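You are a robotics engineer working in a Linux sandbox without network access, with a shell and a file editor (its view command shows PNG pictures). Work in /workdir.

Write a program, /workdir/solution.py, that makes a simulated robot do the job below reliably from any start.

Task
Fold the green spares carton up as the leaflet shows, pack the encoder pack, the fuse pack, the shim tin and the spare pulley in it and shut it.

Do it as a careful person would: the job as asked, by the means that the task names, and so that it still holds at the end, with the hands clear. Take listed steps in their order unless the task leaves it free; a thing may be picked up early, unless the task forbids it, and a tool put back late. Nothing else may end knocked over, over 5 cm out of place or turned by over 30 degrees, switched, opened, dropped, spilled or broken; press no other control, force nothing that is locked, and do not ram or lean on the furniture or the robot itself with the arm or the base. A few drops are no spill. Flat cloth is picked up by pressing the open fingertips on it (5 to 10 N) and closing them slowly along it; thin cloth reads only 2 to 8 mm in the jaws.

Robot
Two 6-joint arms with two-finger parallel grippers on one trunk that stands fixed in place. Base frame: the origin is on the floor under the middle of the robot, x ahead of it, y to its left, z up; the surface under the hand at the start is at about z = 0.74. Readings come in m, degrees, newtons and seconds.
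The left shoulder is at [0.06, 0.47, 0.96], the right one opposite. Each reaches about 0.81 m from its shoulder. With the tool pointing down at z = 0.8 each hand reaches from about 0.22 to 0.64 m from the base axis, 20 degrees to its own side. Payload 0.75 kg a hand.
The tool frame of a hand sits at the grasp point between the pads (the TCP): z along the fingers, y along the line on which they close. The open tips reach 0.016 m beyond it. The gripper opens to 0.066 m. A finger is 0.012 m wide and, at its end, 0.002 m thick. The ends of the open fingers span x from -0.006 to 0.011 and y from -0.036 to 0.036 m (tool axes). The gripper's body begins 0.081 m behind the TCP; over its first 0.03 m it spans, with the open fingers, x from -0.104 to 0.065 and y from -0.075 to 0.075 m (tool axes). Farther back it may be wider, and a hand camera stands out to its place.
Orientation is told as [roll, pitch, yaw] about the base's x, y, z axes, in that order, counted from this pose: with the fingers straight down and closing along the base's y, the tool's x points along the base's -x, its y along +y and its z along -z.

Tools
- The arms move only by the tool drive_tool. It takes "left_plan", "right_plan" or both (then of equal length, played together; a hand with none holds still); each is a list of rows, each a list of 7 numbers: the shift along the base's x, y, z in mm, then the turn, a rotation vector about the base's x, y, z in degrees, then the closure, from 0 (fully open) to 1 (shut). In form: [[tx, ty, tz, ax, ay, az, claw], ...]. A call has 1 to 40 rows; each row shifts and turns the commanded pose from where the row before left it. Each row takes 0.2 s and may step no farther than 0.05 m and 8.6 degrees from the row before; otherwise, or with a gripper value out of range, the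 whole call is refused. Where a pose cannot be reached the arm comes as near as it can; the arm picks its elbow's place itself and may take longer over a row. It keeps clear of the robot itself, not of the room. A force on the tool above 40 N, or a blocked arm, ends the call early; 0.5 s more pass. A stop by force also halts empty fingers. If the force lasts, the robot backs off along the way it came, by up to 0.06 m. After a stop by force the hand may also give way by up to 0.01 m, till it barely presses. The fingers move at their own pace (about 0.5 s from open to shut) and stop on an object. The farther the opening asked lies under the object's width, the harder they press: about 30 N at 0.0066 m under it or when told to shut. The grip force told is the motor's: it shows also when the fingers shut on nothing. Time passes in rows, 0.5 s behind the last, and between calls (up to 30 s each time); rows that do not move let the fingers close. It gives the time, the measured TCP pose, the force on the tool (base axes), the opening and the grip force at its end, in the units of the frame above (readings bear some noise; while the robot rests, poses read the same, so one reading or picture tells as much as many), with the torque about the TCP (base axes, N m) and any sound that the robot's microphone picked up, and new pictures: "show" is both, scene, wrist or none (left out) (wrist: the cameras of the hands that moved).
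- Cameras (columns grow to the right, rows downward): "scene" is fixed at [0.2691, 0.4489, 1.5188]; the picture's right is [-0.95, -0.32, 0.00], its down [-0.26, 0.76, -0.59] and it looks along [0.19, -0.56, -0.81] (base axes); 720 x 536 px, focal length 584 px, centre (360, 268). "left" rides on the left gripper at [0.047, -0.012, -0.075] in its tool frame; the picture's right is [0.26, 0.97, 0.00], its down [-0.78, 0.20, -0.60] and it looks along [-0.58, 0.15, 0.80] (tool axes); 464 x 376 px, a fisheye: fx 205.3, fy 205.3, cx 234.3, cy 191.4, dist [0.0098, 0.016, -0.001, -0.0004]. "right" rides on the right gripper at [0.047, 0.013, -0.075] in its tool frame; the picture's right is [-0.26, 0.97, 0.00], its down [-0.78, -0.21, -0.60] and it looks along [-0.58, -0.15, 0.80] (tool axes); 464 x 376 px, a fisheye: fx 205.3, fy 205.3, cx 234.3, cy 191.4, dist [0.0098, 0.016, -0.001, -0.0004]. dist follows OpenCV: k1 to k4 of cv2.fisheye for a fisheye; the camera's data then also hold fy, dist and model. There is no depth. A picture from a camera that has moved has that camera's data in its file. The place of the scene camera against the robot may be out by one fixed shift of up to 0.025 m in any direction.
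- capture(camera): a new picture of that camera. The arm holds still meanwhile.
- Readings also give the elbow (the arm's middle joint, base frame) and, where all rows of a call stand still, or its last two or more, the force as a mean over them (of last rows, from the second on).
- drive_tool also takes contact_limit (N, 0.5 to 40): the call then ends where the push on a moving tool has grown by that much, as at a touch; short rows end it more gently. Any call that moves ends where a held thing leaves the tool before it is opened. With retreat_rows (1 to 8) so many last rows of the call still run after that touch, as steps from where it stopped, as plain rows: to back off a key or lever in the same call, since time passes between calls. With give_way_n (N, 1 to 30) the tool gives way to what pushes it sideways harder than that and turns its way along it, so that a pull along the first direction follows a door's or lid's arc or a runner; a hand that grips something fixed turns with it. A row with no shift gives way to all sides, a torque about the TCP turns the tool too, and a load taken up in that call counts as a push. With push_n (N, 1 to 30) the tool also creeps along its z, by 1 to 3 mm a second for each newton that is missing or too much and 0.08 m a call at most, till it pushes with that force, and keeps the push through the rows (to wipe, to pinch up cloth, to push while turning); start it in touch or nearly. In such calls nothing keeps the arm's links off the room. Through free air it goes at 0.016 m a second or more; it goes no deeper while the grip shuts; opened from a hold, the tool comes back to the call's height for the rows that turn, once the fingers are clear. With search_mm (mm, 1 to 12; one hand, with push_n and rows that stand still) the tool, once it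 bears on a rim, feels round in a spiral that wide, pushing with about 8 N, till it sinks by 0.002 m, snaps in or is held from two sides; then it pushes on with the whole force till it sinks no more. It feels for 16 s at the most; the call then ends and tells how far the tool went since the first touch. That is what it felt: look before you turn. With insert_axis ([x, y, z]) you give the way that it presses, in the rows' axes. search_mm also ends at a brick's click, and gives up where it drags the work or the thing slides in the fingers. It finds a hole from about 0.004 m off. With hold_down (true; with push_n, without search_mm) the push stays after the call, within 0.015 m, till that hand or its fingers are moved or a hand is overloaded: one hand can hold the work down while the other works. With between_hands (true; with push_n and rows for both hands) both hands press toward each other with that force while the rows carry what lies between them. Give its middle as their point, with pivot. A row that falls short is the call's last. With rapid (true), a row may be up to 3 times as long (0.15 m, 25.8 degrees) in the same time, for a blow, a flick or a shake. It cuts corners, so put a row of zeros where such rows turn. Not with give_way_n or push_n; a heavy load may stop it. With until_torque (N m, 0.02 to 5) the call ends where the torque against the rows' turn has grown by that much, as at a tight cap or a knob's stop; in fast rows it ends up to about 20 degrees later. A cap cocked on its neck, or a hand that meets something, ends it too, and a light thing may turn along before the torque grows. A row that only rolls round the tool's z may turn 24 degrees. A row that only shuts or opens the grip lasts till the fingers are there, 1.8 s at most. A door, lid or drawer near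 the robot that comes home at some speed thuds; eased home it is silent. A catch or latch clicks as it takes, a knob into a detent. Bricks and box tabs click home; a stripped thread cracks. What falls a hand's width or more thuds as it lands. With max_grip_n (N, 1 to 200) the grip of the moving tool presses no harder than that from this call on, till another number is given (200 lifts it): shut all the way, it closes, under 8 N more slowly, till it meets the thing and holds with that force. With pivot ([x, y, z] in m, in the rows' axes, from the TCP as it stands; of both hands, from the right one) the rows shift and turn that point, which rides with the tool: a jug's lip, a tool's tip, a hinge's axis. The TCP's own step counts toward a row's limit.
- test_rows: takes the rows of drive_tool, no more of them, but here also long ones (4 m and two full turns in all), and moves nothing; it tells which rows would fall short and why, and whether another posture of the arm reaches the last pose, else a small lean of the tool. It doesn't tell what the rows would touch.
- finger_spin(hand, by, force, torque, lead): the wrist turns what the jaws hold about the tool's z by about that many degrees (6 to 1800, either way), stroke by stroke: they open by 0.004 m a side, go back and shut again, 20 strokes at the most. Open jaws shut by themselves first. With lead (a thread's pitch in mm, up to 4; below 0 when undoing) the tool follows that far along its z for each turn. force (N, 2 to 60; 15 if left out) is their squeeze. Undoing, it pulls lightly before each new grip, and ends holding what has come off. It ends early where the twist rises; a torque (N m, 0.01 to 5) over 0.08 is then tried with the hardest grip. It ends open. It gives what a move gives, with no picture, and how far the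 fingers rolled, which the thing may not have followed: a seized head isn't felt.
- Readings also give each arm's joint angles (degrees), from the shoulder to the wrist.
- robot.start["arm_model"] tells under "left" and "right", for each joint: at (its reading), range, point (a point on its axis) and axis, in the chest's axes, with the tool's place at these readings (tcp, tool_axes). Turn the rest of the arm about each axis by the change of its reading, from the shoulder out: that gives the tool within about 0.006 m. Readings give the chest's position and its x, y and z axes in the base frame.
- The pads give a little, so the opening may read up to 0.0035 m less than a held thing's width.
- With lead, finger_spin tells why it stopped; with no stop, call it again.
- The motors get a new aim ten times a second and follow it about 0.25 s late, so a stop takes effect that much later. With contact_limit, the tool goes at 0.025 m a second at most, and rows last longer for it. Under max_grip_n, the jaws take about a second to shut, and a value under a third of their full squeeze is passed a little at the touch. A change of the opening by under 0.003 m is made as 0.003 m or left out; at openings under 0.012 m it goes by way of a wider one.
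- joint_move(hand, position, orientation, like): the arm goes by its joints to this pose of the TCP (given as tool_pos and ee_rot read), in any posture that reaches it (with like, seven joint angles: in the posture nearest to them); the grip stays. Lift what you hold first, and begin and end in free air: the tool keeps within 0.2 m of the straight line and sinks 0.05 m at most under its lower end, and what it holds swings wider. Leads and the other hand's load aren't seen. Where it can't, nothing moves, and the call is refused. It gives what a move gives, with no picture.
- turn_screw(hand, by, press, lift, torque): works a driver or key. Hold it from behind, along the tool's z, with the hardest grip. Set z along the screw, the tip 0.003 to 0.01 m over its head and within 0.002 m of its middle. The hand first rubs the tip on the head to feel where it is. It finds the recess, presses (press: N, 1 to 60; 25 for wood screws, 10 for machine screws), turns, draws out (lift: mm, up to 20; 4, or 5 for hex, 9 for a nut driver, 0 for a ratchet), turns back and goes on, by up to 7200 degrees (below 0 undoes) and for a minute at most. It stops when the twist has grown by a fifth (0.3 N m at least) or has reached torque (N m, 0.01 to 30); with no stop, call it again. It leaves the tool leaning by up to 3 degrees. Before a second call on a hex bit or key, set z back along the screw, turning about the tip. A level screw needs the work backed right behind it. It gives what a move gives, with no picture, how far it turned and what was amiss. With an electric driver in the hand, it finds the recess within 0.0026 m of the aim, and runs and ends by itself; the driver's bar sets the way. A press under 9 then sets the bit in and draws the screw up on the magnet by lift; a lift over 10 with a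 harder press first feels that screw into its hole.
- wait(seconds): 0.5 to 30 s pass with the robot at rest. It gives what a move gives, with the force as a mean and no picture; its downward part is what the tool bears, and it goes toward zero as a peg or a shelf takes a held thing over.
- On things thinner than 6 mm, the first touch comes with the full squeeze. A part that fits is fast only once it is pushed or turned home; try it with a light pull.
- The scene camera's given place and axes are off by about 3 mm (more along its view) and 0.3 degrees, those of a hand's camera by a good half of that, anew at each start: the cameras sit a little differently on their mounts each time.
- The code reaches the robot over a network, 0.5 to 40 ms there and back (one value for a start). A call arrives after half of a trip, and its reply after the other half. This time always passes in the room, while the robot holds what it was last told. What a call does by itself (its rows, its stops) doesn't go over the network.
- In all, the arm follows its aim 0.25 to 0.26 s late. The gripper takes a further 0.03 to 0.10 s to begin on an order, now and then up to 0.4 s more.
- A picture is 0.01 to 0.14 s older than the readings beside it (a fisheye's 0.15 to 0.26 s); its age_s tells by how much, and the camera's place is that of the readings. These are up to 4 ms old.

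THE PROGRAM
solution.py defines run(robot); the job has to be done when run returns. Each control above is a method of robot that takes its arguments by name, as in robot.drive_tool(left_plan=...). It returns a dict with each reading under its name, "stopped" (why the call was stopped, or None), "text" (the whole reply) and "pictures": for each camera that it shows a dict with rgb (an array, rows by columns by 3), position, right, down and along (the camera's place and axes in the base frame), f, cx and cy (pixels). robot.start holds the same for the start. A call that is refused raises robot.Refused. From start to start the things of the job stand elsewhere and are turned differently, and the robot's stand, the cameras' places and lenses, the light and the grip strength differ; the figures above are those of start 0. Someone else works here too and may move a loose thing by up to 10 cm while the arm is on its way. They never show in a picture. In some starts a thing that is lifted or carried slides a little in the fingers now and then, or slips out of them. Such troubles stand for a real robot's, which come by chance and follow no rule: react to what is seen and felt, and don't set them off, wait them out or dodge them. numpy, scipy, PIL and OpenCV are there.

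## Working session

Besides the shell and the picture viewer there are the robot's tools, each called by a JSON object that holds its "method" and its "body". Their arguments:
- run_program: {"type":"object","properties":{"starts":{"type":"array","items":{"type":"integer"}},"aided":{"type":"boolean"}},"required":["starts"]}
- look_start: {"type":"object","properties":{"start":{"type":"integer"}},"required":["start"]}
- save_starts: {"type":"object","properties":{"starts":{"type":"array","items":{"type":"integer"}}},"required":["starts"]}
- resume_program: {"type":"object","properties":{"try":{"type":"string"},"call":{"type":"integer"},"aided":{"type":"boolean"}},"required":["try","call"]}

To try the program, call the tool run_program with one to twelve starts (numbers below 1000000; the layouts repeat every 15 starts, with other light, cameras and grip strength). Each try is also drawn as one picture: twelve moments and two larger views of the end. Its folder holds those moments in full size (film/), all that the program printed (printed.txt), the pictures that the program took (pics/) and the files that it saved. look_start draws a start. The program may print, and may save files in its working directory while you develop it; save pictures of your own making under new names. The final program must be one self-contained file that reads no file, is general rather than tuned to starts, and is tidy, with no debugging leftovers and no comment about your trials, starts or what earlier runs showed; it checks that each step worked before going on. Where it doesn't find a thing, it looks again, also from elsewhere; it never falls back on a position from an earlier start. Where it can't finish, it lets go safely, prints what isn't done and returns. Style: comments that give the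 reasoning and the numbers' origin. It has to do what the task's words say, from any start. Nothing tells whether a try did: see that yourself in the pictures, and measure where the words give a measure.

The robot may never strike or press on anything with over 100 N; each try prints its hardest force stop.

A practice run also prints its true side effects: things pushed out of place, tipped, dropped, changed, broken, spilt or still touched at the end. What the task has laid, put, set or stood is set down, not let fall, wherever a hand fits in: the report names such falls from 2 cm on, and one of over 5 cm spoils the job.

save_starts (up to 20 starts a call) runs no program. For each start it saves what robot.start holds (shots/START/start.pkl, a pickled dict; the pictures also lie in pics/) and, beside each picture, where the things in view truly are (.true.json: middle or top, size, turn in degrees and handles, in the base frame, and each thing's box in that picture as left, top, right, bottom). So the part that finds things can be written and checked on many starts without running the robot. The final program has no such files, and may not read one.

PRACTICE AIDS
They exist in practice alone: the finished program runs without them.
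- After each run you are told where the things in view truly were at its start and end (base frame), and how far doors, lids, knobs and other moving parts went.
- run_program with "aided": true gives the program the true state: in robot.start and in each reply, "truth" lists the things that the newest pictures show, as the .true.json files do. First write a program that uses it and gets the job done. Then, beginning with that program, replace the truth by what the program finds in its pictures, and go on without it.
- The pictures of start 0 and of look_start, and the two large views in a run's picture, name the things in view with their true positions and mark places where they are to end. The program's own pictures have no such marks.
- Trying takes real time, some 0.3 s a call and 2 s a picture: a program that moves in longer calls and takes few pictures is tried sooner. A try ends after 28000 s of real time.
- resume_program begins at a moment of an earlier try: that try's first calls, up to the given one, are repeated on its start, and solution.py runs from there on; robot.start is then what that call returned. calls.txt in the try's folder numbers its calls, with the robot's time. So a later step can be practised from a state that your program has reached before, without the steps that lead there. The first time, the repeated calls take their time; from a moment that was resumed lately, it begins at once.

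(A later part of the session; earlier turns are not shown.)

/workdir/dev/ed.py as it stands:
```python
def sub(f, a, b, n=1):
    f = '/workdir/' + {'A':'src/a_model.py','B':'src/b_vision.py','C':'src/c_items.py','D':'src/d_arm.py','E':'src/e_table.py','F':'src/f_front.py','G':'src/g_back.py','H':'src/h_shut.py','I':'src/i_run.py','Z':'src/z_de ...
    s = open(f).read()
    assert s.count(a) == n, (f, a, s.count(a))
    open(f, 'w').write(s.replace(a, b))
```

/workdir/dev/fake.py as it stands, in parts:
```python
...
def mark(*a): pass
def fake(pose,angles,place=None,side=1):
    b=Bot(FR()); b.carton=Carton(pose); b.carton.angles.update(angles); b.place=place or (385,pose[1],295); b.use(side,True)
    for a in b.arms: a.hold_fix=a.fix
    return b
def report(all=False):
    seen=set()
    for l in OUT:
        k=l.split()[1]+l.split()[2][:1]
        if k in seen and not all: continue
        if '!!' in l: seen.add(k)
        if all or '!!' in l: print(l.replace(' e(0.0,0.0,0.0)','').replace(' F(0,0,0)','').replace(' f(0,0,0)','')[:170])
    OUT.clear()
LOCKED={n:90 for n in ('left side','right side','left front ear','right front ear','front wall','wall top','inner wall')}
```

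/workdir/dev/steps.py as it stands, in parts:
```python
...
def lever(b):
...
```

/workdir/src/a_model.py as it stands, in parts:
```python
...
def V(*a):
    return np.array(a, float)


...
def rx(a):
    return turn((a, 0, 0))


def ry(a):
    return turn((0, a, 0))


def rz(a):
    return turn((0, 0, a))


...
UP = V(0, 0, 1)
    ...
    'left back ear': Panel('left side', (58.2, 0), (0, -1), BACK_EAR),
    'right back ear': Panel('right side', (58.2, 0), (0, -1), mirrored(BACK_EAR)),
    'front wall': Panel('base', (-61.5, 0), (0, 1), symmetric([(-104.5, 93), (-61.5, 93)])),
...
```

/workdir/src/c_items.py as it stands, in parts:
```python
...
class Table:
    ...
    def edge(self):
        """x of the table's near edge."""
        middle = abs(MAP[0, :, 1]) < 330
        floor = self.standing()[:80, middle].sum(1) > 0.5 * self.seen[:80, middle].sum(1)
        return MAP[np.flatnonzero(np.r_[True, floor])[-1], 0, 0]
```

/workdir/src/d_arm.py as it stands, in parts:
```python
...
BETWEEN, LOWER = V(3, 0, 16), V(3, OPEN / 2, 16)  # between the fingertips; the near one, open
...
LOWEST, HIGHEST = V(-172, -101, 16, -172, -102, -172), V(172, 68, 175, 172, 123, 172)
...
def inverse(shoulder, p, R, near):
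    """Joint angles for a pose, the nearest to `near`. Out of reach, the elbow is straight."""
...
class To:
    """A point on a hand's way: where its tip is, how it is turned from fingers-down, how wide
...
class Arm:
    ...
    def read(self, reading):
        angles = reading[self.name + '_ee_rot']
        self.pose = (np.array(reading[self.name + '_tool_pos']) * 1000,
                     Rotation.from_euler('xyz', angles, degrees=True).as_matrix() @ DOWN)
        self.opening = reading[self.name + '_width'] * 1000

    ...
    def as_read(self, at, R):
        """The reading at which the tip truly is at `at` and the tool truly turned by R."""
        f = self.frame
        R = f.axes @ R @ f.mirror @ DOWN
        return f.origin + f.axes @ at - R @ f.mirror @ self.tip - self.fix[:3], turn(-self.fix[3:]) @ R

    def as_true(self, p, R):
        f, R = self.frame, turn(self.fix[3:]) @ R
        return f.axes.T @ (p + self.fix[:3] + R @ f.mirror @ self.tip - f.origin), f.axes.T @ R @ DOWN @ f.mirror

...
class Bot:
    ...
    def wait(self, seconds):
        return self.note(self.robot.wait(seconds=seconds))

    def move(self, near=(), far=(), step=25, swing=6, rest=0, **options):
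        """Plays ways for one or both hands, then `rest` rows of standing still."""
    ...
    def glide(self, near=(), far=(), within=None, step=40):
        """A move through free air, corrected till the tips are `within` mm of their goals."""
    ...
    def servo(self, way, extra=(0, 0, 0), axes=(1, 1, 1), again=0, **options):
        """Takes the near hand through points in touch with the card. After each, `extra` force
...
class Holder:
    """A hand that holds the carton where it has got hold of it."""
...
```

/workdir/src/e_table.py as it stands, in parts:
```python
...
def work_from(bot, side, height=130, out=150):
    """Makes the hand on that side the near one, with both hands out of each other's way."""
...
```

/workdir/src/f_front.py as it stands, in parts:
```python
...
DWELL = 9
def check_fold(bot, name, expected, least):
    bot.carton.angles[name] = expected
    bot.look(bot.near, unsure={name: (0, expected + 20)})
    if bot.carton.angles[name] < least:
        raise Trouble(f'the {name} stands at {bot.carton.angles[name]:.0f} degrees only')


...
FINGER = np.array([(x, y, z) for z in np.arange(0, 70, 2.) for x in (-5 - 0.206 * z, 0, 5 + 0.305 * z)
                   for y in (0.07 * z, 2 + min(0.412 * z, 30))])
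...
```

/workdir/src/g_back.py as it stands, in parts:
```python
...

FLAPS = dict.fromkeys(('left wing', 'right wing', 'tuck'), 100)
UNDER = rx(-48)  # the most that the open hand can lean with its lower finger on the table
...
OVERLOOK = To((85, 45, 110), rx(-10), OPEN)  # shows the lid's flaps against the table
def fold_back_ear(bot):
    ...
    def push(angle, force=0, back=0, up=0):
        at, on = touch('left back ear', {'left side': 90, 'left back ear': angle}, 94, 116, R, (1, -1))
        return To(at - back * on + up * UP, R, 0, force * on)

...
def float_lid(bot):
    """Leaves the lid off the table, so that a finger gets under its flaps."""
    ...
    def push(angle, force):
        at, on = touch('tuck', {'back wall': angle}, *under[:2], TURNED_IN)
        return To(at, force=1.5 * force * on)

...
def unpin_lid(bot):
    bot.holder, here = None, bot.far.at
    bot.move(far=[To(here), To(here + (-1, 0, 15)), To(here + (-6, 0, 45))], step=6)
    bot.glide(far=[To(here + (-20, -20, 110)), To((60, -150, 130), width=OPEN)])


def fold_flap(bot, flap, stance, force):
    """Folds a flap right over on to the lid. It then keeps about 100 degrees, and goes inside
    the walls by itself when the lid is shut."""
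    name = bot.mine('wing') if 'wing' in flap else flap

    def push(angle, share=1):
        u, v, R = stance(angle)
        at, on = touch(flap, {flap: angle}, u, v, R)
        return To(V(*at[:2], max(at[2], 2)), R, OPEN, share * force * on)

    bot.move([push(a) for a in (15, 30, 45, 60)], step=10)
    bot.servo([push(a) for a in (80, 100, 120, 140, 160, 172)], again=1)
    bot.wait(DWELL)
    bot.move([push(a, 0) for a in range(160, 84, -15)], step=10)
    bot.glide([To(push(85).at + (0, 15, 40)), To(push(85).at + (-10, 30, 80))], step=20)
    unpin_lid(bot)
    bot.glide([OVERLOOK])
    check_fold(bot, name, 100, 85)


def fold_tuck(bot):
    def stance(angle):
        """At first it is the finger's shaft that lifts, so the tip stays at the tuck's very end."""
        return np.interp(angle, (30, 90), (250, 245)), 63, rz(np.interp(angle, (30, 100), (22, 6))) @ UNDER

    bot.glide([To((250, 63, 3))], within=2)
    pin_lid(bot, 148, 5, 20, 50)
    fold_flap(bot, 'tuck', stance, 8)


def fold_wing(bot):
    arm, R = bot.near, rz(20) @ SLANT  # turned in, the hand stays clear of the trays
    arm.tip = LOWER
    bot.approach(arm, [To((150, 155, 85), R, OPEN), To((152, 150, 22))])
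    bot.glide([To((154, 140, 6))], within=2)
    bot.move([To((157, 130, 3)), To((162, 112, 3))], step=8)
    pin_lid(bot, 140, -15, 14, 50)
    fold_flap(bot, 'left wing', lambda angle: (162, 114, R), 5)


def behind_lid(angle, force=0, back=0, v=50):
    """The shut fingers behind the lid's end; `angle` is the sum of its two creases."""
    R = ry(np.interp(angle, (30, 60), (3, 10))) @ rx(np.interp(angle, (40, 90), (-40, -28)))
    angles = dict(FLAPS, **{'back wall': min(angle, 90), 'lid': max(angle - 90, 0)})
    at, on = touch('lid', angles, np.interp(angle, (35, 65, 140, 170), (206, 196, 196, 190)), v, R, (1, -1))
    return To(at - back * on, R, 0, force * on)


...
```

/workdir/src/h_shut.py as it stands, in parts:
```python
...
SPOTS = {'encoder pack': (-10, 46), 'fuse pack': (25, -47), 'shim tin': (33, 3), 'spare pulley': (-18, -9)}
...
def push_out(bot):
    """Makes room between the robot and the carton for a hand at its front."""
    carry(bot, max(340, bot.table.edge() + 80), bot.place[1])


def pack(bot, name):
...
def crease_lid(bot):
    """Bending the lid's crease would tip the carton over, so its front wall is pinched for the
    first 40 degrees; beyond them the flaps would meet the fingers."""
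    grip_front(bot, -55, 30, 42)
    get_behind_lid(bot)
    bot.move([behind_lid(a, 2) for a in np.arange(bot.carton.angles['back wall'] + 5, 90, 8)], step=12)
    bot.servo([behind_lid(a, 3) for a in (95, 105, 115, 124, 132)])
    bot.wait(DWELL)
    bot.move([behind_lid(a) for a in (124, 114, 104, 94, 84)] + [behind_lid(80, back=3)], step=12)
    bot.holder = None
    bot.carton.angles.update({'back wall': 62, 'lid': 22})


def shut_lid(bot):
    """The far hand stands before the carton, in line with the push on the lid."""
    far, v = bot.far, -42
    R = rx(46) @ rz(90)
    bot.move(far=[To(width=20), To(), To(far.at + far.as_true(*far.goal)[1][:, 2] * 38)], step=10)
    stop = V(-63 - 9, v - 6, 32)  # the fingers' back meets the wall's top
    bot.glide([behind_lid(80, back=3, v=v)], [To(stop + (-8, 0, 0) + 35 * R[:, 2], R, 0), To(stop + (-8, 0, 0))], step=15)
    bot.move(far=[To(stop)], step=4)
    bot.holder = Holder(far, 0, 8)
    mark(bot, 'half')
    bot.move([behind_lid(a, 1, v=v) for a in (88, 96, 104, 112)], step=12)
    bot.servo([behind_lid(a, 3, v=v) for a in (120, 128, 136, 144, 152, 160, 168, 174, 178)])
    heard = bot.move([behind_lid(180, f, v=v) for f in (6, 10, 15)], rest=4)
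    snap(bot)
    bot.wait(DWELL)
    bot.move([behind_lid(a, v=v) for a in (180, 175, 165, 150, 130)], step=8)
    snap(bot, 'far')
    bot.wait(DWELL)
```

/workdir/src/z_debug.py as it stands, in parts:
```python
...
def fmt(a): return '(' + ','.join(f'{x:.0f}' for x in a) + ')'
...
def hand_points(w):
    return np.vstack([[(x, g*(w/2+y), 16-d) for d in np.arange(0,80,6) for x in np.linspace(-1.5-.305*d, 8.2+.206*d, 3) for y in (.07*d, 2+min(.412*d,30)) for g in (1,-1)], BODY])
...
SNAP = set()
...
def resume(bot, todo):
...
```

```bash
cd /workdir; cat src/b_vision.py src/c_items.py
```

```text
# ---------------------------------------------------------------- seeing the carton

def project(cam, points):
    """Pixels of base-frame points in a wrist camera (OpenCV's fisheye model)."""
    x, y, z = np.moveaxis((points - cam['at']) @ cam['axes'], -1, 0)
    r = np.hypot(x, y) + 1e-9
    t = np.arctan2(r, z)
    t2, k = np.minimum(t * t, 3), cam['dist']
    s = t * (1 + t2 * (k[0] + t2 * (k[1] + t2 * (k[2] + t2 * k[3])))) / r
    return np.stack([x * s * cam['f'] + cam['cx'], y * s * cam['fy'] + cam['cy']], -1)


def sample(image, pixels):
    """An image's values at any array of pixels; 0 outside it."""
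    flat = pixels.reshape(-1, 2).astype('f4')
    grid = np.resize(flat, (len(flat) // 1000 + 1, 1000, 2))
    out = cv2.remap(image, grid, None, cv2.INTER_LINEAR)
    return out.reshape(-1, *image.shape[2:])[:len(flat)].reshape(*pixels.shape[:-1], *image.shape[2:])


def square(size):
    return np.ones((size, size), 'u1')


class View:
    """A wrist picture. `fix` is the shift and turn (about the TCP) from where the hand is
    read to where it truly is; `trust` is how far off that may be."""

    def __init__(self, picture, tcp, mount=0, fix=(0,) * 6, trust=(5, 5, 5, 3, 3, 3)):
        self.picture, self.tcp, self.mount = picture, tcp, mount
        self.guess, self.fix, self.trust = V(*fix), V(*fix), V(*trust)
        self.rgb = cv2.GaussianBlur(picture['rgb'].astype('f4'), (0, 0), 0.8)
        r, g, b = cv2.split(self.rgb)
        self.bright = r + g + b
        # The table has more red than green and the card more green than red, in any light.
        self.contrast = g - r
        green = self.contrast / (self.bright + 30)
        level = np.median(green[green > 0.06]) if (green > 0.06).sum() > 200 else 0.15
        self.green = green / np.float32(level)
        # The arms are dark and colourless; what they cover tells nothing.
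        self.warm = (r - b) / (self.bright + 30)
        shade = self.bright / np.percentile(self.bright, 80)
        self.dark = ((self.green < 0.35) & (shade < np.where(self.warm < 0.13, 0.55, 0.3))).astype('u1')
        covered = cv2.dilate(cv2.morphologyEx(self.dark, cv2.MORPH_OPEN, square(5)), square(7))
        self.free = np.pad(1 - covered[3:-3, 3:-3], 3).astype('f4')

    def hide(self, corners):
        """Leaves out what lies behind a convex thing."""
        cv2.fillConvexPoly(self.free, cv2.convexHull(project(self.camera(), corners).astype('i4')), 0)

    def camera(self):
        p, R = self.picture, turn(self.fix[3:])
        at = self.tcp + self.fix[:3] + R @ (p['position'] * 1000 + self.mount - self.tcp)
        return dict(p, at=at, axes=R @ np.c_[p['right'], p['down'], p['along']])


def cast(R, t, eye, points):
    """How far along each ray from the eye to a point (1 = at it) the first panel lies."""
    nearest = np.full(len(points), np.inf)
    for i in range(len(NAMES)):
        e, d = R[i].T @ (eye - t[i]), (points - eye) @ R[i]
        for face in (0, CARD):
            s = (face - e[2]) / (d[:, 2] + 1e-9)
            hit = (s > 0) & (s < nearest) & (panel_at(e[:2] + s[:, None] * d[:, :2]) == i)
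            nearest[hit] = s[hit]
    return nearest


Edges = namedtuple('Edges', 'flat panel pixel normal weight')


def visible_edges(carton, view, panels=range(len(NAMES))):
    """The edge points that should show in a view as green against something else."""
    (R, t), cam = carton.panels(), view.camera()
    folded = [i for i in panels if carton.angles.get(NAMES[i], 90) > 30]  # with 0, for cut edges
    eye, k = cam['at'], np.isin(EDGE_PANEL, panels) & np.isin(EDGE_CREASE, folded)
    if carton.angles['inner wall'] > 30:  # the slots are filled
        k &= (EDGE_PANEL > 0) | (EDGE_CREASE > 0) | (abs(EDGE_AT[:, 1]) > 80) | (EDGE_AT[:, 0] > 0)
    i = EDGE_PANEL[k]
    upper = (np.sum(R[:, :, 2] * (eye - t), 1) > CARD / 2)[i]  # the face turned to the eye
    flat = np.c_[EDGE_AT[k], CARD * upper]
    P = np.einsum('nij,nj->ni', R[i], flat) + t[i]
    out = np.einsum('nij,nj->ni', R[i], EDGE_OUT[k])
    face = R[i][:, :, 2] * np.where(upper, 1, -1)[:, None]
    along, pixel = np.cross(out, face), project(cam, P)
    tangent = project(cam, P + along) - pixel
    length = norm(tangent) + 1e-9
    normal = tangent[:, ::-1] * [1, -1] / length[:, None]
    breadth = np.sum((pixel - project(cam, P - out)) * normal, 1)
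    normal *= np.sign(breadth)[:, None]
    cut_shows = np.sum((project(cam, P - CARD * face) - pixel) * normal, 1) > 1  # it is brown
    cut_shows &= EDGE_CREASE[k] == 0
    distance = norm(P - eye)
    scale = distance / cam['f']
    past = np.cross(along, P - eye)
    past *= (np.sign(np.sum(past * out, 1)) / norm(past) * (1.5 * scale + 0.5))[:, None]
    ok = (((1 - cast(R, t, eye, P - 1.2 * out)) * distance < 2) & (abs(breadth) * scale > 0.12)
          & (np.isinf(cast(R, t, eye, P + past)) | cut_shows) & (sample(view.free, pixel) > 0.99))
    return Edges(flat[ok], i[ok], pixel[ok], normal[ok], np.minimum(1.5 * length[ok], 1))


def profile(view, edges, reach):
    """Across each edge point, every half pixel: how surely (0 to 1) and how sharply the
    green ends there, and the offsets."""
    offsets = np.arange(-reach - 2, reach + 2.01, 0.5)
    line = edges.pixel[:, None] + edges.normal[:, None] * offsets[:, None]
    green, contrast = sample(view.green, line), sample(view.contrast, line)
    drop = green[:, :-8] - green[:, 8:]
    ok = (green[:, :-8] > 0.5) & (sample(view.free, line)[:, 4:-4] > 0.99)
    sharp = (contrast[:, 2:-6] - contrast[:, 6:-2]) * ok * (drop > 0.3)
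    return np.clip(1.5 * drop, 0, 1) * ok, sharp, offsets[4:-4]


def support(carton, view):
    """Weight of the edge points that should show, and of those that do."""
    edges = visible_edges(carton, view)
    return edges.weight.sum(), edges.weight @ profile(view, edges, 2)[0].max(1)


def peaks(values, offsets):
    """Place of each row's highest value, between the samples, and that value."""
    k = values.argmax(1).clip(1, len(offsets) - 2)
    a, b, c = (values[np.arange(len(k)), k + j] for j in (-1, 0, 1))
    inside = values.argmax(1) == k
    step = np.clip(0.5 * (a - c) / np.minimum(a - 2 * b + c, -1e-3), -0.5, 0.5)
    return offsets[k] + step * (offsets[1] - offsets[0]), b * inside


def solve(misses, x, guess, trust, weight, reach):
    """Robust least squares on misses(x), in pixels, with a prior on x."""
    r = misses(x)
    J = np.stack([(r - misses(x + 0.01 * d)) / 0.01 for d in np.eye(len(x))], 1)
    for power in (1, 1, 2, 2):
        w = weight / (1 + (r / (0.3 * reach)) ** 2) ** power / (2 * max(1, reach / 4) ** 2)
        H = J.T @ (J * w[:, None]) + np.diag(trust ** -2.)
        x = x + np.linalg.solve(H, J.T @ (w * r) - (x - guess) / trust ** 2)
        r = misses(x)
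    return x


def fit(carton, view, guess, pose_trust, angle_trust, reaches, leave_out=()):
    """Moves the carton's pose, the given creases and the view's fix till the edges match."""
    names = list(angle_trust)
    panels = [i for i in range(len(NAMES)) if i not in leave_out]
    x = np.r_[carton.pose, view.fix, [carton.angles[n] for n in names]]
    x0 = np.r_[guess.pose, view.guess, [guess.angles[n] for n in names]]
    trust = np.r_[pose_trust, view.trust, list(angle_trust.values())]
    for reach in reaches:
        edges = visible_edges(carton, view, panels)
        _, sharp, offsets = profile(view, edges, reach)
        shift, height = peaks(sharp * np.exp(-0.5 * (offsets / (reach + 1)) ** 2 * (reach > 4)), offsets)
        found = edges.pixel + edges.normal * shift[:, None]

        def misses(x):
            carton.pose, view.fix = x[:3], x[3:9]
            carton.angles.update(zip(names, x[9:]))
            R, t = carton.panels()
            P = np.einsum('nij,nj->ni', R[edges.panel], edges.flat) + t[edges.panel]
            return np.sum((found - project(view.camera(), P)) * edges.normal, 1)

        x = solve(misses, x, x0, trust, edges.weight * (height > 4), reach)


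def draw(carton, view):
    """Where the model has green in a view: on the panels, but not on their brown cut edges."""
    (R, t), cam = carton.panels(), view.camera()
    image = np.zeros(view.green.shape, 'u1')

    def pixels(points):
        return np.round(project(cam, points) * 8).astype('i4')

    for i, outline in enumerate(OUTLINES):
        for face in (0, CARD):
            cv2.fillPoly(image, [pixels((outline + face * UP) @ R[i].T + t[i])], 1, shift=3)
    middle = np.einsum('nij,nj->ni', R[EDGE_PANEL], np.c_[EDGE_AT, 0 * EDGE_PANEL + CARD / 2]) + t[EDGE_PANEL]
    out, face = np.einsum('nij,nj->ni', R[EDGE_PANEL], EDGE_OUT), R[EDGE_PANEL, :, 2]
    shows = ((np.sum(out * (cam['at'] - middle), 1) > 0.3 * norm(cam['at'] - middle))
             & (cast(R, t, cam['at'], middle + out) > 1) & (EDGE_CREASE == 0))
    corners = [middle + 1.5 * a * np.cross(out, face) + 1.2 * b * face for a, b in ((1, 1), (1, -1), (-1, -1), (-1, 1))]
    for patch in pixels(np.stack(corners, 1)[shows]):
        cv2.fillConvexPoly(image, patch, 0, shift=3)
    return image


def scan(carton, view, name, low, high):
    """Sets a crease to the angle between low and high that the picture bears out best. It
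    leaves the expected angle only for more than a pixel of evidence to the degree."""
    trial, seen = carton.copy(), (2 * view.green.clip(0, 1) - 1) * view.free

    def score(angle):
        trial.angles[name] = angle
        return np.sum(draw(trial, view) * seen) - abs(angle - carton.angles[name])

    rough = max(np.arange(low, high + 0.1, 2.5), key=score)
    carton.angles[name] = max(rough + V(-1, 0, 1), key=score)


def search(carton, views, spans):
    """Coarse search for the carton within spans (x, y, yaw) of its pose: seen from where
    the cameras are, its panels have to be green and a band of table round it must not be."""
    folded = placed(carton.angles)
    grid = np.mgrid[-176:260:14, -147:148:14].reshape(2, -1).T.astype(float)
    on = np.array([folded[NAMES[i]][0] @ V(*p, CARD) + folded[NAMES[i]][1]
                   for p, i in zip(grid, panel_at(grid)) if i >= 0])
    gap = norm(grid[:, None] - on[:, :2]).min(1)
    off = np.c_[grid, 0 * gap][(gap > 12) & (gap < 32)]
    points, sign = np.r_[on, off], np.r_[np.ones(len(on)), -np.ones(len(off))]
    images = [(cv2.GaussianBlur((2 * v.green.clip(0, 1) - 1) * v.free, (0, 0), 2), v.camera())
              for v in views]
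    for steps in ((12, 12, 6), (3, 3, 2)):
        xs, ys, yaws = (c + np.arange(-s, s + 1, d) for c, s, d in zip(carton.pose, spans, steps))
        places = np.stack(np.meshgrid(xs, ys, [TABLE]), -1).reshape(-1, 1, 3)
        scores = np.array([sum(sample(image, project(cam, places + points @ rz(yaw).T)) @ sign
                               for image, cam in images) for yaw in yaws])
        i, j = np.unravel_index(scores.argmax(), scores.shape)
        carton.pose, spans = V(*places[j, 0, :2], yaws[i]), steps


def locate(carton, view, pose_trust, unsure=()):
    """The carton as a view shows it, starting from what is known, or None if the picture does
    not bear it out. `unsure` gives the range of each crease that may have changed."""
    found, guess = carton.copy(), carton.copy()
    view.fix = view.guess.copy()
    skipped = [i for name in unsure for i in family(name)]
    bent = {n: 2.5 for n in CREASES if abs(found.angles[n]) > 1 and NAMES.index(n) not in skipped}
    fit(found, view, guess, pose_trust, bent, (20, 14, 9, 6, 4, 3, 2), skipped)
    if unsure:
        for name in unsure:
            scan(found, view, name, *unsure[name])
            guess.angles[name] = found.angles[name]
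        bent = {n: 2.5 for n in CREASES if abs(found.angles[n]) > 1}
        fit(found, view, guess, pose_trust, bent, (5, 3, 2))
    expected, seen = support(found, view)
    view.match = seen / (expected + 15)
    return found if view.match > 0.5 else None


# The fingers' outline near the tips, measured in wrist pictures: for each straight edge its
# start (y from the jaw), its direction, a way out of the finger and the stretch used.
FINGER_LINES = [
    ((-1.44, 0, 16), (-0.305, 0.07, -1), (-1, 0, 0), range(3, 36, 2)),
    ((8.21, 2, 16), (0.206, 0.412, -1), (1, 1, 0), range(3, 36, 2)),
    ((0, 0, 15.35), (1, 0, 0), (0, 0, 1), range(7)),
]


def finger_edges(width):
    rows = [np.array([V(*start) + V(0, width / 2, 0) + s * V(*along), along, out]) * [1, side, 1]
            for side in (1, -1) for start, along, out, stretch in FINGER_LINES for s in stretch]
    return np.moveaxis(rows, 1, 0)


def mount_error(view, R, width):
    """How far (tool axes) a wrist camera sits from its given place, by its own fingertips."""
    cam = view.camera()
    at, along, out = (a @ R.T for a in finger_edges(width))
    at, x = at + view.tcp, np.zeros(3)
    for reach in (10, 6, 3, 2):
        pixel = project(cam, at - R @ x)
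        normal = (project(cam, at - R @ x + along) - pixel)[:, ::-1] * [1, -1]
        normal *= (np.sign(np.sum((project(cam, at - R @ x + out) - pixel) * normal, 1)) / norm(normal))[:, None]
        offsets = np.arange(-reach - 1, reach + 1.01, 0.5)
        bright = sample(view.bright, pixel[:, None] + normal[:, None] * offsets[:, None])
        shift, height = peaks(bright[:, 4:] - bright[:, :-4], offsets[2:-2])
        found = pixel + normal * shift[:, None]
        x = solve(lambda x: np.sum((found - project(cam, at - R @ x)) * normal, 1),
                  x, np.zeros(3), np.full(3, 2.), height > 25, reach)
    return x


# ---------------------------------------------------------------- seeing the spares

# Length, width and height, measured in the pictures; what is as long as wide is round.
ITEMS = {'encoder pack': (54, 38, 18), 'fuse pack': (50, 34, 18),
         'shim tin': (40, 40, 18), 'spare pulley': (39, 39, 17)}

# The part of the table that the arms work on, as a map with a cell every CELL mm.
CELL = 1.5
MAP = np.moveaxis(np.mgrid[200:710:CELL, -460:460:CELL], 0, -1)


def cell(xy):
    k = np.round((np.asarray(xy)[..., :2] - MAP[0, 0]) / CELL).astype(int).clip(0, np.array(MAP.shape[:2]) - 1)
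    return k[..., 0], k[..., 1]


def disc(diameter):
    return cv2.getStructuringElement(cv2.MORPH_ELLIPSE, (int(diameter / CELL) | 1,) * 2)


def colours(view):
    """Masks of each item's colour, of what is 'flat' (table or card) and of what is 'seen' (not
    behind an arm). Colours are taken against the table's, which takes out the camera's cast."""
    r, g, b = cv2.split(view.rgb)
    red, yellow = (r - g) / (view.bright + 15), (g - b) / (view.bright + 15)
    wood = (red > 0.02) & (red < 0.13) & (yellow > 0.04) & (yellow < 0.18)
    wood &= view.bright > 0.5 * np.percentile(view.bright, 80)
    if wood.sum() < 500:
        raise Trouble('the table is not in view')
    red, yellow = red - np.median(red[wood]), yellow - np.median(yellow[wood])
    light = view.bright / np.median(view.bright[wood])
    card = (red < -0.12) & (yellow > -0.11) & (view.green > 0.5)
    dark = (light < 0.5) & (abs(red + 0.04) < 0.06) & (yellow > -0.16) & (yellow < -0.02) | (light < 0.15)
    _, parts, sizes, _ = cv2.connectedComponentsWithStats(cv2.morphologyEx(dark.astype('u1'), cv2.MORPH_OPEN, square(3)))
    arms = (parts > 0) & (sizes[parts, cv2.CC_STAT_AREA] > 12000)  # they join the dark rim
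    seen = cv2.dilate(arms.astype('u1'), square(5)) == 0
    return {'encoder pack': (yellow < -0.16) & (red < -0.08),
            'fuse pack': (yellow > 0.09) & (abs(red) < 0.07),
            'shim tin': seen & (light > 0.45) & (yellow < -0.04) & (yellow > -0.15) & (red < -0.02) & ~card,
            'spare pulley': seen & dark & (view.green < 0.25),
            'flat': card | (abs(red) < 0.04) & (abs(yellow) < 0.05) & ~dark,
            'seen': seen}


def from_above(view, mask, z):
    """A mask laid on the map, as if all that it shows lay at height z over the table."""
    pixels = project(view.camera(), np.dstack([MAP, np.full(MAP.shape[:2], TABLE + z)]))
    return (sample(mask.astype('f4'), pixels) > 0.5).astype('u1')


def match_outline(outline, size, eye, top):
    """Place and yaw of the block or drum whose outline, thrown from the eye on the plane of its
    top, is most like a convex outline; and how far they still differ (mm)."""
    length, width, height = size
    angles = np.arange(0, 360, 10)
    ways = np.c_[cosd(angles), sind(angles)]
    reach = (outline @ ways.T).max(0)
    shrink = (eye[2] - top) / (eye[2] - top + height)  # the foot is farther from the eye
    A, fits = np.c_[ways, np.ones(len(ways))], []
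    for yaw in np.arange(0, 180, 2) if length > width else [0]:
        half = ((length * abs(cosd(angles - yaw)) + width * abs(sind(angles - yaw))) / 2
                if length > width else width / 2)
        x = np.r_[outline.mean(0), 0]
        for _ in range(3):
            rim = ways @ x[:2] + half
            miss = reach - x[2] - np.maximum(rim, shrink * rim + (1 - shrink) * ways @ eye[:2])
            x = x + np.linalg.lstsq(A, miss, rcond=None)[0]
        fits.append((np.hypot(miss.std(), x[2] / 2), x[0], x[1], yaw))
    misfit, *pose = min(fits)
    return V(*pose), misfit


def find_item(view, masks, name, near=None, within=np.inf, floor=0):
    """x, y and yaw of an item, or None. Of the patches of its colour the best shaped counts."""
    size = ITEMS[name]
    patch = from_above(view, masks[name], floor + size[2])
    patch = cv2.morphologyEx(patch, cv2.MORPH_OPEN, square(2))
    patch = cv2.morphologyEx(patch, cv2.MORPH_CLOSE, disc(16 if name == 'shim tin' else 7))  # over the print
    best = (3., None)
    for contour in cv2.findContours(patch, cv2.RETR_EXTERNAL, cv2.CHAIN_APPROX_SIMPLE)[0]:
        hull = cv2.convexHull(contour)
        area = cv2.contourArea(hull)
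        if 0.5 < area * CELL ** 2 / (size[0] * size[1]) < 2.2 and cv2.contourArea(contour) > 0.75 * area:
            pose, misfit = match_outline(MAP[hull[:, 0, 1], hull[:, 0, 0]], size, view.camera()['at'],
                                         TABLE + floor + size[2])
            if misfit < best[0] and (near is None or norm(pose[:2] - near[:2]) < within):
                best = misfit, pose
    view.misfit = best[0]
    return best[1]


def footprint(pose, size, grow=0):
    """Points round an item's foot."""
    length, width, _ = size
    a = np.arange(0, 360, 30)
    rim = np.c_[cosd(a), sind(a)]
    rim = (np.sign(rim) if length > width else rim) * (V(length, width) / 2 + grow)
    return pose[:2] + rim @ rz(pose[2])[:2, :2].T


def paint(image, outline):
    rows, columns = cell(outline)
    cv2.fillPoly(image, [np.c_[columns, rows].astype('i4')], 1)


def room_round(taken):
    """Each cell's distance from the nearest one that is taken."""
    return cv2.distanceTransform((taken == 0).astype('u1'), cv2.DIST_L2, 5) * CELL


class Table:
    """Where the items lie and what else stands on the table."""

    def __init__(self):
        self.items, self.packed = {}, {}
        self.seen, self.flat = np.zeros((2, *MAP.shape[:2]), 'u1')

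    def take_in(self, view, side):
        """Adds a view from above by the hand on that side. Returns the items it shows."""
        masks, shown = colours(view), []
        flat = masks['flat'].astype('u1')
        for name, size in ITEMS.items():
            pose = None if name in self.packed else find_item(view, masks, name)
            if pose is None:
                continue
            corners = [(*p, TABLE + z) for p in footprint(pose, size, 5) for z in (0, size[2])]
            cv2.fillConvexPoly(flat, cv2.convexHull(project(view.camera(), np.array(corners)).astype('i4')), 1)
            if side * pose[1] > 0 or name not in self.items:  # a hand judges best what it will pick up
                self.items[name] = pose
            shown.append(name)
        self.seen |= from_above(view, masks['seen'], 0)
        self.flat |= from_above(view, flat & masks['seen'], 0)  # parallax hides a different strip each time
        return shown

    def standing(self):
        """What stands about, without the thin rim of the card."""
        return cv2.morphologyEx(self.seen & (1 - self.flat), cv2.MORPH_OPEN, disc(9))

    def taken(self, but):
        taken = self.standing()
        for name, pose in self.items.items():
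            if name != but:
                paint(taken, footprint(pose, ITEMS[name]))
        return taken

    def edge(self):
        """x of the table's near edge."""
        middle = abs(MAP[0, :, 1]) < 330
        floor = self.standing()[:80, middle].sum(1) > 0.5 * self.seen[:80, middle].sum(1)
        return MAP[np.flatnonzero(np.r_[True, floor])[-1], 0, 0]
```

```bash
cd /workdir; grep -H MARK runs/05[0-7]*/out.txt | cut -c6-; cat dev/fake.py; cat dev/ed.py dev/m.sh dev/o.sh
```

```text
050_start13/out.txt:MARK float call 316 t 545.6
052_start13/out.txt:MARK in call 298 t 512.4
052_start13/out.txt:MARK float call 316 t 545.0
052_start13/out.txt:MARK tuck call 347 t 585.9
052_start13/out.txt:MARK wing1 call 382 t 626.3
053_start13/out.txt:MARK wing1 call 381 t 626.4
053_start13/out.txt:MARK wing2 call 416 t 673.6
054_start13/out.txt:MARK back call 445 t 733.4
055_start13/out.txt:MARK pushed call 450 t 743.7
055_start13/out.txt:MARK penc call 477 t 782.9
055_start13/out.txt:MARK pfus call 495 t 808.0
055_start13/out.txt:MARK pshi call 512 t 833.2
056_start13/out.txt:MARK pspa call 530 t 860.2
056_start13/out.txt:MARK half call 555 t 893.3
056_start13/out.txt:MARK shut call 578 t 924.8
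057_start13/out.txt:MARK crease call 549 t 895.7
057_start13/out.txt:MARK half call 553 t 901.8
057_start13/out.txt:MARK shut call 581 t 936.6
# kinematic dry run: exec this, then b=fake(pose, angles); call steps; prints clearances and joint extremes
import glob,sys
exec(compile(''.join(open(f).read() for f in sorted(glob.glob('/workdir/src/[a-z]_*.py'))),'all','exec'))
class FR:
    start={'left_tool_pos':[.35,.15,.95],'right_tool_pos':[.35,-.15,.95],'left_ee_rot':[0,0,0],'right_ee_rot':[0,0,0],'left_width':.066,'right_width':.066}
    last=dict(t=0,left_force=[0,0,0],right_force=[0,0,0],left_gripper_force=0,right_gripper_force=0)
Q=[]
_c=caller
def caller():
    st=[f for f in traceback.extract_stack()[:-1] if f.name not in ('_m','move','glide','_move','caller','servo','approach','check_fold','transfer','_servo')]
    return f'{st[-1].name}:{st[-1].lineno}'
def _m(s,near=(),far=(),step=25,swing=6,rest=0,**o):
    for a,w in ((s.near,near),(s.far,far)):
        if not w: continue
        for pt in a.path(w,step,swing):
            a.goal=a.pose=a.as_read(*pt[:2]); a.width=pt[2]; a.opening=max(pt[2],9); a.force=pt[3]; q=a.joints(a.goal); jump=abs(q-a.q).max(); a.q=q
            d=norm(a.goal[0]-200*a.goal[1][:,2]-a.shoulder); m=np.minimum(q-LOWEST,HIGHEST-q).min()
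            if m<6 or d>590 or jump>25 or abs(q[4])<10: Q.append(f'   !!JOINT {caller()} {a.name} {fmt(q)} d{d:.0f} jump{jump:.0f}')
    if Q: log(Q[-1], len(Q)); Q.clear()
    return 'click'
Bot.look=lambda s,*a,**k:None; Bot.wait=lambda s,t:''; Arm.learn=lambda s:None
def mark(*a): pass
def fake(pose,angles,place=None,side=1):
    b=Bot(FR()); b.carton=Carton(pose); b.carton.angles.update(angles); b.place=place or (385,pose[1],295); b.use(side,True)
    for a in b.arms: a.hold_fix=a.fix
    return b
def report(all=False):
    seen=set()
    for l in OUT:
        k=l.split()[1]+l.split()[2][:1]
        if k in seen and not all: continue
        if '!!' in l: seen.add(k)
        if all or '!!' in l: print(l.replace(' e(0.0,0.0,0.0)','').replace(' F(0,0,0)','').replace(' f(0,0,0)','')[:170])
    OUT.clear()
LOCKED={n:90 for n in ('left side','right side','left front ear','right front ear','front wall','wall top','inner wall')}
def sub(f, a, b, n=1):
    f = '/workdir/' + {'A':'src/a_model.py','B':'src/b_vision.py','C':'src/c_items.py','D':'src/d_arm.py','E':'src/e_table.py','F':'src/f_front.py','G':'src/g_back.py','H':'src/h_shut.py','I':'src/i_run.py','Z':'src/z_debug.py'}.get(f, f)
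    s = open(f).read()
    assert s.count(a) == n, (f, a, s.count(a))
    open(f, 'w').write(s.replace(a, b))
#!/bin/bash
# dev build: src + debug + main given as text or file
cd /workdir; cat src/[a-y]_*.py src/z_debug.py > solution.py; if [ -f "dev/$1" ]; then cat dev/$1 >> solution.py; else echo -e "def main(bot):\n    $1" >> solution.py; fi; python3 -m py_compile solution.py
#!/bin/bash
# o.sh RUNGLOB [regex] [from-regex]
cd /workdir; for d in $(ls -d runs/$1* | grep -E "^runs/${1%\$}$( [[ $1 =~ start[0-9]+$ ]] && echo \$)"); do echo "== $d"; sed -n "/${3:-.}/,\$p" $d/out.txt | grep -E "${2:-.}" | sed 's/ f(0,0,0)//g; s/-0\b\([,)]\)/0\1/g' | cut -c1-${W:-260}; done
```

```bash
cd /workdir
python3 - <<'E'
exec(open('/workdir/dev/ed.py').read())
sub('G','def fold_flap(bot, flap, stance, force):','def fold_flap(bot, flap, stance, force, top):')
sub('G','''    bot.servo([push(a) for a in (80, 100, 120, 140, 160, 172)], again=1)
    bot.wait(DWELL)
    bot.move([push(a, 0) for a in range(160, 84, -15)], step=10)
    bot.glide([To(push(85).at + (0, 15, 40)), To(push(85).at + (-10, 30, 80))], step=20)
    unpin_lid(bot)
    bot.glide([OVERLOOK])
    check_fold(bot, name, 100, 85)''','''    bot.servo([push(a) for a in (*range(80, top - 5, 20), top)], again=1)
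    bot.wait(DWELL)
    free = 0.5 * top
    bot.move([push(a, 0) for a in np.linspace(top - 12, free, 6)], step=10)
    bot.glide([To(push(free).at + (0, 15, 40)), To(push(free).at + (-10, 30, 80))], step=20)
    unpin_lid(bot)
    bot.glide([OVERLOOK])
    check_fold(bot, name, 0.6 * top, free)''')
sub('G',"fold_flap(bot, 'tuck', stance, 8)","fold_flap(bot, 'tuck', stance, 8, 130)")
sub('G',"lambda angle: (162, 114, R), 5)","lambda angle: (162, 114, R), 5, 172)")
sub('G','def behind_lid(angle, force=0, back=0, v=50):','def behind_lid(angle, force=0, back=0, v=50, u=196):')
sub('G',"np.interp(angle, (35, 65, 140, 170), (206, 196, 196, 190))","np.interp(angle, (35, 65), (206, u))")
sub('H','max(340, bot.table.edge() + 80)','max(365, bot.table.edge() + 80)')
s=open('/workdir/src/h_shut.py').read()
s=s[:s.index('def shut_lid')]+'''def shut_lid(bot):
    """The far hand stands before the carton, in line with the push on the lid. Its outer face
    is upright, and goes on to push the tuck in behind the front wall."""
    far, v = bot.far, -42
    R = rx(46) @ ry(-22.4) @ rz(90)

    def face(u, z):
        return To((u - 2, v + 6, z), R, 0)

    def press(angle, force):
        """Near the crease the finger presses hard enough to hold the carton as well."""
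        return behind_lid(angle, force, v=v, u=np.interp(angle, (110, 150), (196, 152)))

    bot.move(far=[To(width=20), To(), To(far.at + far.as_true(*far.goal)[1][:, 2] * 38)], step=10)
    bot.glide([behind_lid(80, back=3, v=v)], [To(face(-71, 30).at + 35 * R[:, 2], R, 0), face(-71, 30)], step=15)
    bot.move(far=[face(-63, 30)], step=4)
    bot.holder = Holder(far, 0, 8)
    mark(bot, 'half')
    bot.move([press(a, 1) for a in (88, 96, 104, 112)], step=12)
    extra = bot.servo([press(a, f) for a, f in ((120, 2), (128, 3), (136, 4), (144, 5), (150, 6), (153, 6))])
    bot.holder = None
    bot.move(far=[face(-68, 32), face(-68, 51), face(-58, 51)], step=6, rest=1)
    snap(bot, 'far')
    bot.move(far=[To(face(-47, 51).at, force=(3, 0, 0))], step=4, rest=2)
    snap(bot, 'far')
    extra = bot.servo([press(a, 5) for a in (158, 163, 167)], extra)
    snap(bot, 'far')
    bot.move(far=[face(-68, 53), face(-68, 32), face(-63, 30)], step=6)
    snap(bot, 'far')
    bot.holder = Holder(far, 0, 8)
    extra = bot.servo([press(a, 8) for a in (172, 176, 179)], extra)
    heard = bot.move([press(180, f) for f in (12, 16)], rest=4)
    snap(bot)
    bot.wait(DWELL)
    bot.move([press(180, 0), To(press(180, 0).at + 25 * UP)], step=5)
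    snap(bot, 'far')
    bot.wait(DWELL)
'''
open('/workdir/src/h_shut.py','w').write(s)
E
cat > /tmp/t.py <<'E'
exec(open('/workdir/dev/fake.py').read())
def snap(*a): pass
for y in (0,40):
  b=fake((365,y,0),dict(LOCKED,**{'left back ear':90,'right back ear':90,'back wall':46,'tuck':78,'left wing':103,'right wing':103}))
  work_from(b,1,out=190); crease_lid(b); shut_lid(b); report()
E
python3 /tmp/t.py
cat > dev/x4.py <<'E'
SNAP.update(['dwell','shut_lid'])
def main(bot):
    W=lambda s,*f:lambda:[work_from(bot,s or (1 if bot.place[1]>=0 else -1))]+[g(bot) for g in f]
    resume(bot,[('float',lambda:float_lid(bot)),
      ('tuck',lambda:fold_tuck(bot)),('wing1',lambda:fold_wing(bot)),('wing2',lambda:(work_from(bot,-bot.side),fold_wing(bot))),('back',W(0,raise_back_wall)),('pushed',lambda:(push_out(bot),work_from(bot,1,out=190))),*[('p'+n[:3],lambda n=n:pack(bot,n)) for n in SPOTS],('crease',W(0,crease_lid)),('shut',lambda:shut_lid(bot))])
E
dev/m.sh x4.py
```

```text
   !!JOINT get_behind_lid:1677 left (-29,65,34,-39,71,-21) d594 jump2 3
   !!JOINT crease_lid:1745 left (-29,62,38,-39,69,-21) d590 jump4 1
   !!JOINT shut_lid:1767 right (63,31,125,185,26,-203) d332 jump2 8
[0] shut_lid:1767 L(101,-42,131) w9/0 R(-73,-36,30) w9/0 click !!NEAR {'r-platform': -5}
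   !!JOINT shut_lid:1768 right (62,32,124,183,26,-202) d336 jump1 2
[0] shut_lid:1768 R(-65,-36,30) w9/0 click !!NEAR {'r-platform': 6}
   !!JOINT shut_lid:1771 left (-44,57,35,-28,75,-43) d593 jump4 3
   !!JOINT shut_lid:1772 right (62,32,124,183,26,-202) d336 jump0 1
[0] shut_lid:1772 L(21,-42,80) f(-3,0,-4) w9/0 R(-65,-36,30) f(1,-0,0) w9/0 click !!NEAR {'l-carton': 3}
   !!JOINT shut_lid:1774 right (61,28,124,181,22,-201) d336 jump1 7
[0] shut_lid:1774 R(-60,-36,51) w9/0 click !!NEAR {'r-platform': 5}
   !!JOINT shut_lid:1776 right (59,29,123,178,21,-199) d341 jump1 3
[0] shut_lid:1778 L(19,-42,66) f(-2,0,-5) w9/0 click !!NEAR {'l-carton': 2}
   !!JOINT shut_lid:1780 right (62,32,124,183,26,-202) d336 jump1 9
[0] shut_lid:1780 R(-65,-36,30) w9/0 click !!NEAR {'r-platform': 5}
   !!JOINT shut_lid:1783 right (62,32,124,183,26,-202) d336 jump0 1
[0] shut_lid:1783 L(15,-42,54) f(-1,0,-8) w9/0 R(-65,-36,30) f(1,-0,0) w9/0 click !!NEAR {'l-carton': 1}
[0] shut_lid:1784 L(14,-42,48) f(-0,0,-16) w9/0 click !!NEAR {'l-carton': 2}
[0] shut_lid:1787 L(14,-42,73) w9/0 click !!NEAR {'l-carton': 1}
   !!JOINT shut_lid:1767 right (66,34,117,192,21,-208) d368 jump2 6
[0] shut_lid:1767 L(101,-42,131) w9/0 R(-73,-36,30) w9/0 click !!NEAR {'r-platform': -5}
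   !!JOINT shut_lid:1768 right (65,35,116,190,21,-206) d371 jump1 2
[0] shut_lid:1768 R(-65,-36,30) w9/0 click !!NEAR {'r-platform': 6}
   !!JOINT shut_lid:1772 right (65,35,116,190,21,-206) d371 jump0 1
[0] shut_lid:1772 L(21,-42,80) f(-3,0,-4) w9/0 R(-65,-36,30) f(1,-0,0) w9/0 click !!NEAR {'l-carton': 3}
   !!JOINT shut_lid:1774 right (64,32,116,190,18,-207) d371 jump2 7
[0] shut_lid:1774 R(-60,-36,51) w9/0 click !!NEAR {'r-platform': 5}
   !!JOINT shut_lid:1776 right (62,32,115,186,17,-204) d376 jump1 3
[0] shut_lid:1778 L(19,-42,66) f(-2,0,-5) w9/0 click !!NEAR {'l-carton': 2}
   !!JOINT shut_lid:1780 right (65,35,116,190,21,-206) d371 jump2 9
[0] shut_lid:1780 R(-65,-36,30) w9/0 click !!NEAR {'r-platform': 5}
   !!JOINT shut_lid:1783 right (65,35,116,190,21,-206) d371 jump0 1
[0] shut_lid:1783 L(15,-42,54) f(-1,0,-8) w9/0 R(-65,-36,30) f(1,-0,0) w9/0 click !!NEAR {'l-carton': 1}
[0] shut_lid:1784 L(14,-42,48) f(-0,0,-16) w9/0 click !!NEAR {'l-carton': 2}
[0] shut_lid:1787 L(14,-42,73) w9/0 click !!NEAR {'l-carton': 1}
```

```bash
cd /workdir; python3 - <<'E'
exec(open('/workdir/dev/ed.py').read())
sub('H','max(365, bot.table.edge() + 80)','max(355, bot.table.edge() + 80)')
sub('H',"R = rx(46) @ ry(-22.4) @ rz(90)","R = rx(30) @ ry(-16) @ rz(90)")
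sub('H',"far, v = bot.far, -42","far, v = bot.far, -30")
sub('H',"(u - 2, v + 6, z)","(u - 2, v, z)")
sub('H',"face(-71, 30)","face(-70, 34)",2)
sub('H',"face(-63, 30)","face(-64, 34)",2)
sub('H',"face(-68, 32)","face(-68, 35)",2)
E
sed -i 's/365,y/355,y/; s/for y in (0,40)/for y in (0,60)/' /tmp/t.py; python3 /tmp/t.py; dev/m.sh x4.py
```

```text
   !!JOINT shut_lid:1767 right (64,28,115,146,-4,-168) d376 jump4 5
[0] shut_lid:1767 L(101,-30,131) w9/0 R(-72,-30,34) w9/0 click !!NEAR {'r-platform': 6}
   !!JOINT shut_lid:1768 right (63,29,114,154,-4,-177) d379 jump4 2
   !!JOINT shut_lid:1772 right (63,29,114,154,-4,-177) d379 jump0 1
[0] shut_lid:1772 L(21,-30,80) f(-3,0,-4) w9/0 R(-66,-30,34) f(1,-0,0) w9/0 click !!NEAR {'l-carton': 3}
   !!JOINT shut_lid:1774 right (63,27,113,168,-7,-192) d382 jump4 6
[0] shut_lid:1774 R(-60,-30,51) w9/0 click !!NEAR {'r-platform': 7}
   !!JOINT shut_lid:1776 right (61,27,112,176,-7,-200) d387 jump3 3
[0] shut_lid:1778 L(19,-30,66) f(-2,0,-5) w9/0 click !!NEAR {'l-carton': 2}
   !!JOINT shut_lid:1780 right (63,29,114,154,-4,-177) d379 jump4 8
[0] shut_lid:1780 R(-66,-30,34) w9/0 click !!NEAR {'r-platform': 7}
   !!JOINT shut_lid:1783 right (63,29,114,154,-4,-177) d379 jump0 1
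[0] shut_lid:1783 L(15,-30,54) f(-1,0,-8) w9/0 R(-66,-30,34) f(1,-0,0) w9/0 click !!NEAR {'l-carton': 1}
[0] shut_lid:1784 L(14,-30,48) f(-0,0,-16) w9/0 click !!NEAR {'l-carton': 2}
[0] shut_lid:1787 L(14,-30,73) w9/0 click !!NEAR {'l-carton': 1}
   !!JOINT shut_lid:1767 right (68,29,106,-20,13,0) d412 jump53 2
[0] shut_lid:1767 L(101,-30,131) w9/0 R(-72,-30,34) w9/0 click !!NEAR {'r-platform': 6}
[0] shut_lid:1772 L(21,-30,80) f(-3,0,-4) w9/0 R(-66,-30,34) f(1,-0,0) w9/0 click !!NEAR {'l-carton': 3}
[0] shut_lid:1774 R(-60,-30,51) w9/0 click !!NEAR {'r-platform': 7}
[0] shut_lid:1778 L(19,-30,66) f(-2,0,-5) w9/0 click !!NEAR {'l-carton': 2}
[0] shut_lid:1780 R(-66,-30,34) w9/0 click !!NEAR {'r-platform': 7}
[0] shut_lid:1783 L(15,-30,54) f(-1,0,-8) w9/0 R(-66,-30,34) f(1,-0,0) w9/0 click !!NEAR {'l-carton': 1}
[0] shut_lid:1784 L(14,-30,48) f(-0,0,-16) w9/0 click !!NEAR {'l-carton': 2}
[0] shut_lid:1787 L(14,-30,73) w9/0 click !!NEAR {'l-carton': 1}
```

```bash
cd /workdir; cat > /tmp/t2.py <<'E'
exec(open('/workdir/dev/fake.py').read())
G=hand_points(0); body=G[:,2]<-66
res=[]
def pts(b,arm,to):
    p,R=arm.as_read(to.at,to.R); return p+G@R.T, inverse(arm.shoulder,p,R,V(-50*arm.side,20,80,0,80,0))
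bs=[fake((355,y,0),LOCKED) for y in (0,60)]
for b in bs: b.near.tip=b.far.tip=BETWEEN
v=-30
N={id(b):{a:cKDTree(pts(b,b.near,behind_lid(a,v=v,u=np.interp(a,(110,150),(196,152))))[0]) for a in (120,136,153,167,180)} for b in bs}
for lv in (-10,0,10,50,58):
 for lb in (12,18,24,32):
  for spin in (90,60,120,-90,-60,-120):
   for dv in (0,-12):
    R=rx(lv)@ry(-lb)@rz(spin); w={'h':99,'p':99,'q5':99,'lim':99,'t':99}
    for b in bs:
      for (u,z),As in (((-70,34),(120,)),((-66,34),(120,136,153,180)),((-49,51),(153,167))):
        X,q=pts(b,b.far,To(V(u,v+dv,z),R))
        w['p']=min(w['p'],np.maximum(X[:,0]-175,X[:,2]-832).min()); w['q5']=min(w['q5'],abs(q[4])); w['lim']=min(w['lim'],np.minimum(q-LOWEST,HIGHEST-q).min()); w['t']=min(w['t'],X[body,2].min()-740)
        for a in As: w['h']=min(w['h'],N[id(b)][a].query(X)[0].min())
    F=np.vstack([FINGER*[1,s,1] for s in (1,-1)])@R.T; k=F[:,2]<32
    over=F[k,0].max()-F[F[:,2]<5,0].max()
    if w['q5']>16 and w['lim']>5 and w['p']>6 and w['h']>10 and over<6: print(lv,lb,spin,dv,{k:round(x) for k,x in w.items()},round(over,1),fmt(q))
E
python3 /tmp/t2.py
```

```text
0 18 90 -12 {'h': 11, 'p': 10, 'q5': 47, 'lim': 22, 't': 99} 2.0 (70,45,72,-20,59,-10)
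10 12 90 0 {'h': 10, 'p': 17, 'q5': 36, 'lim': 26, 't': 99} 5.5 (67,42,77,-10,48,-17)
10 12 90 -12 {'h': 12, 'p': 17, 'q5': 35, 'lim': 27, 't': 99} 5.5 (66,40,81,-10,46,-17)
10 18 90 0 {'h': 17, 'p': 10, 'q5': 34, 'lim': 26, 't': 95} 2.2 (69,41,80,-19,45,-8)
10 18 90 -12 {'h': 22, 'p': 10, 'q5': 33, 'lim': 28, 't': 95} 2.2 (69,39,83,-19,43,-7)
```

```bash
cd /workdir; python3 - <<'E'
exec(open('/workdir/dev/ed.py').read())
sub('H',"R = rx(30) @ ry(-16) @ rz(90)","R = rx(10) @ ry(-18) @ rz(90)")
sub('H',"(u - 2, v, z)","(u - 2, v - 8, z)")
sub('H',"[To(face(-70, 34).at + 35 * R[:, 2], R, 0), face(-70, 34)]","[To((-62, -60, 75), rx(10) @ rz(90), 0), To(face(-70, 34).at + 35 * R[:, 2], R), face(-70, 34)]")
E
python3 /tmp/t.py | grep -v l-carton; dev/m.sh x4.py
```

```text
[0] shut_lid:1767 L(101,-30,131) w9/0 R(-72,-38,34) w9/0 click !!NEAR {'r-platform': 8}
   !!JOINT shut_lid:1767 right (54,29,107,56,24,-84) d407 jump27 1
[0] shut_lid:1767 L(101,-30,131) w9/0 R(-72,-38,34) w9/0 click !!NEAR {'r-platform': 8}
```

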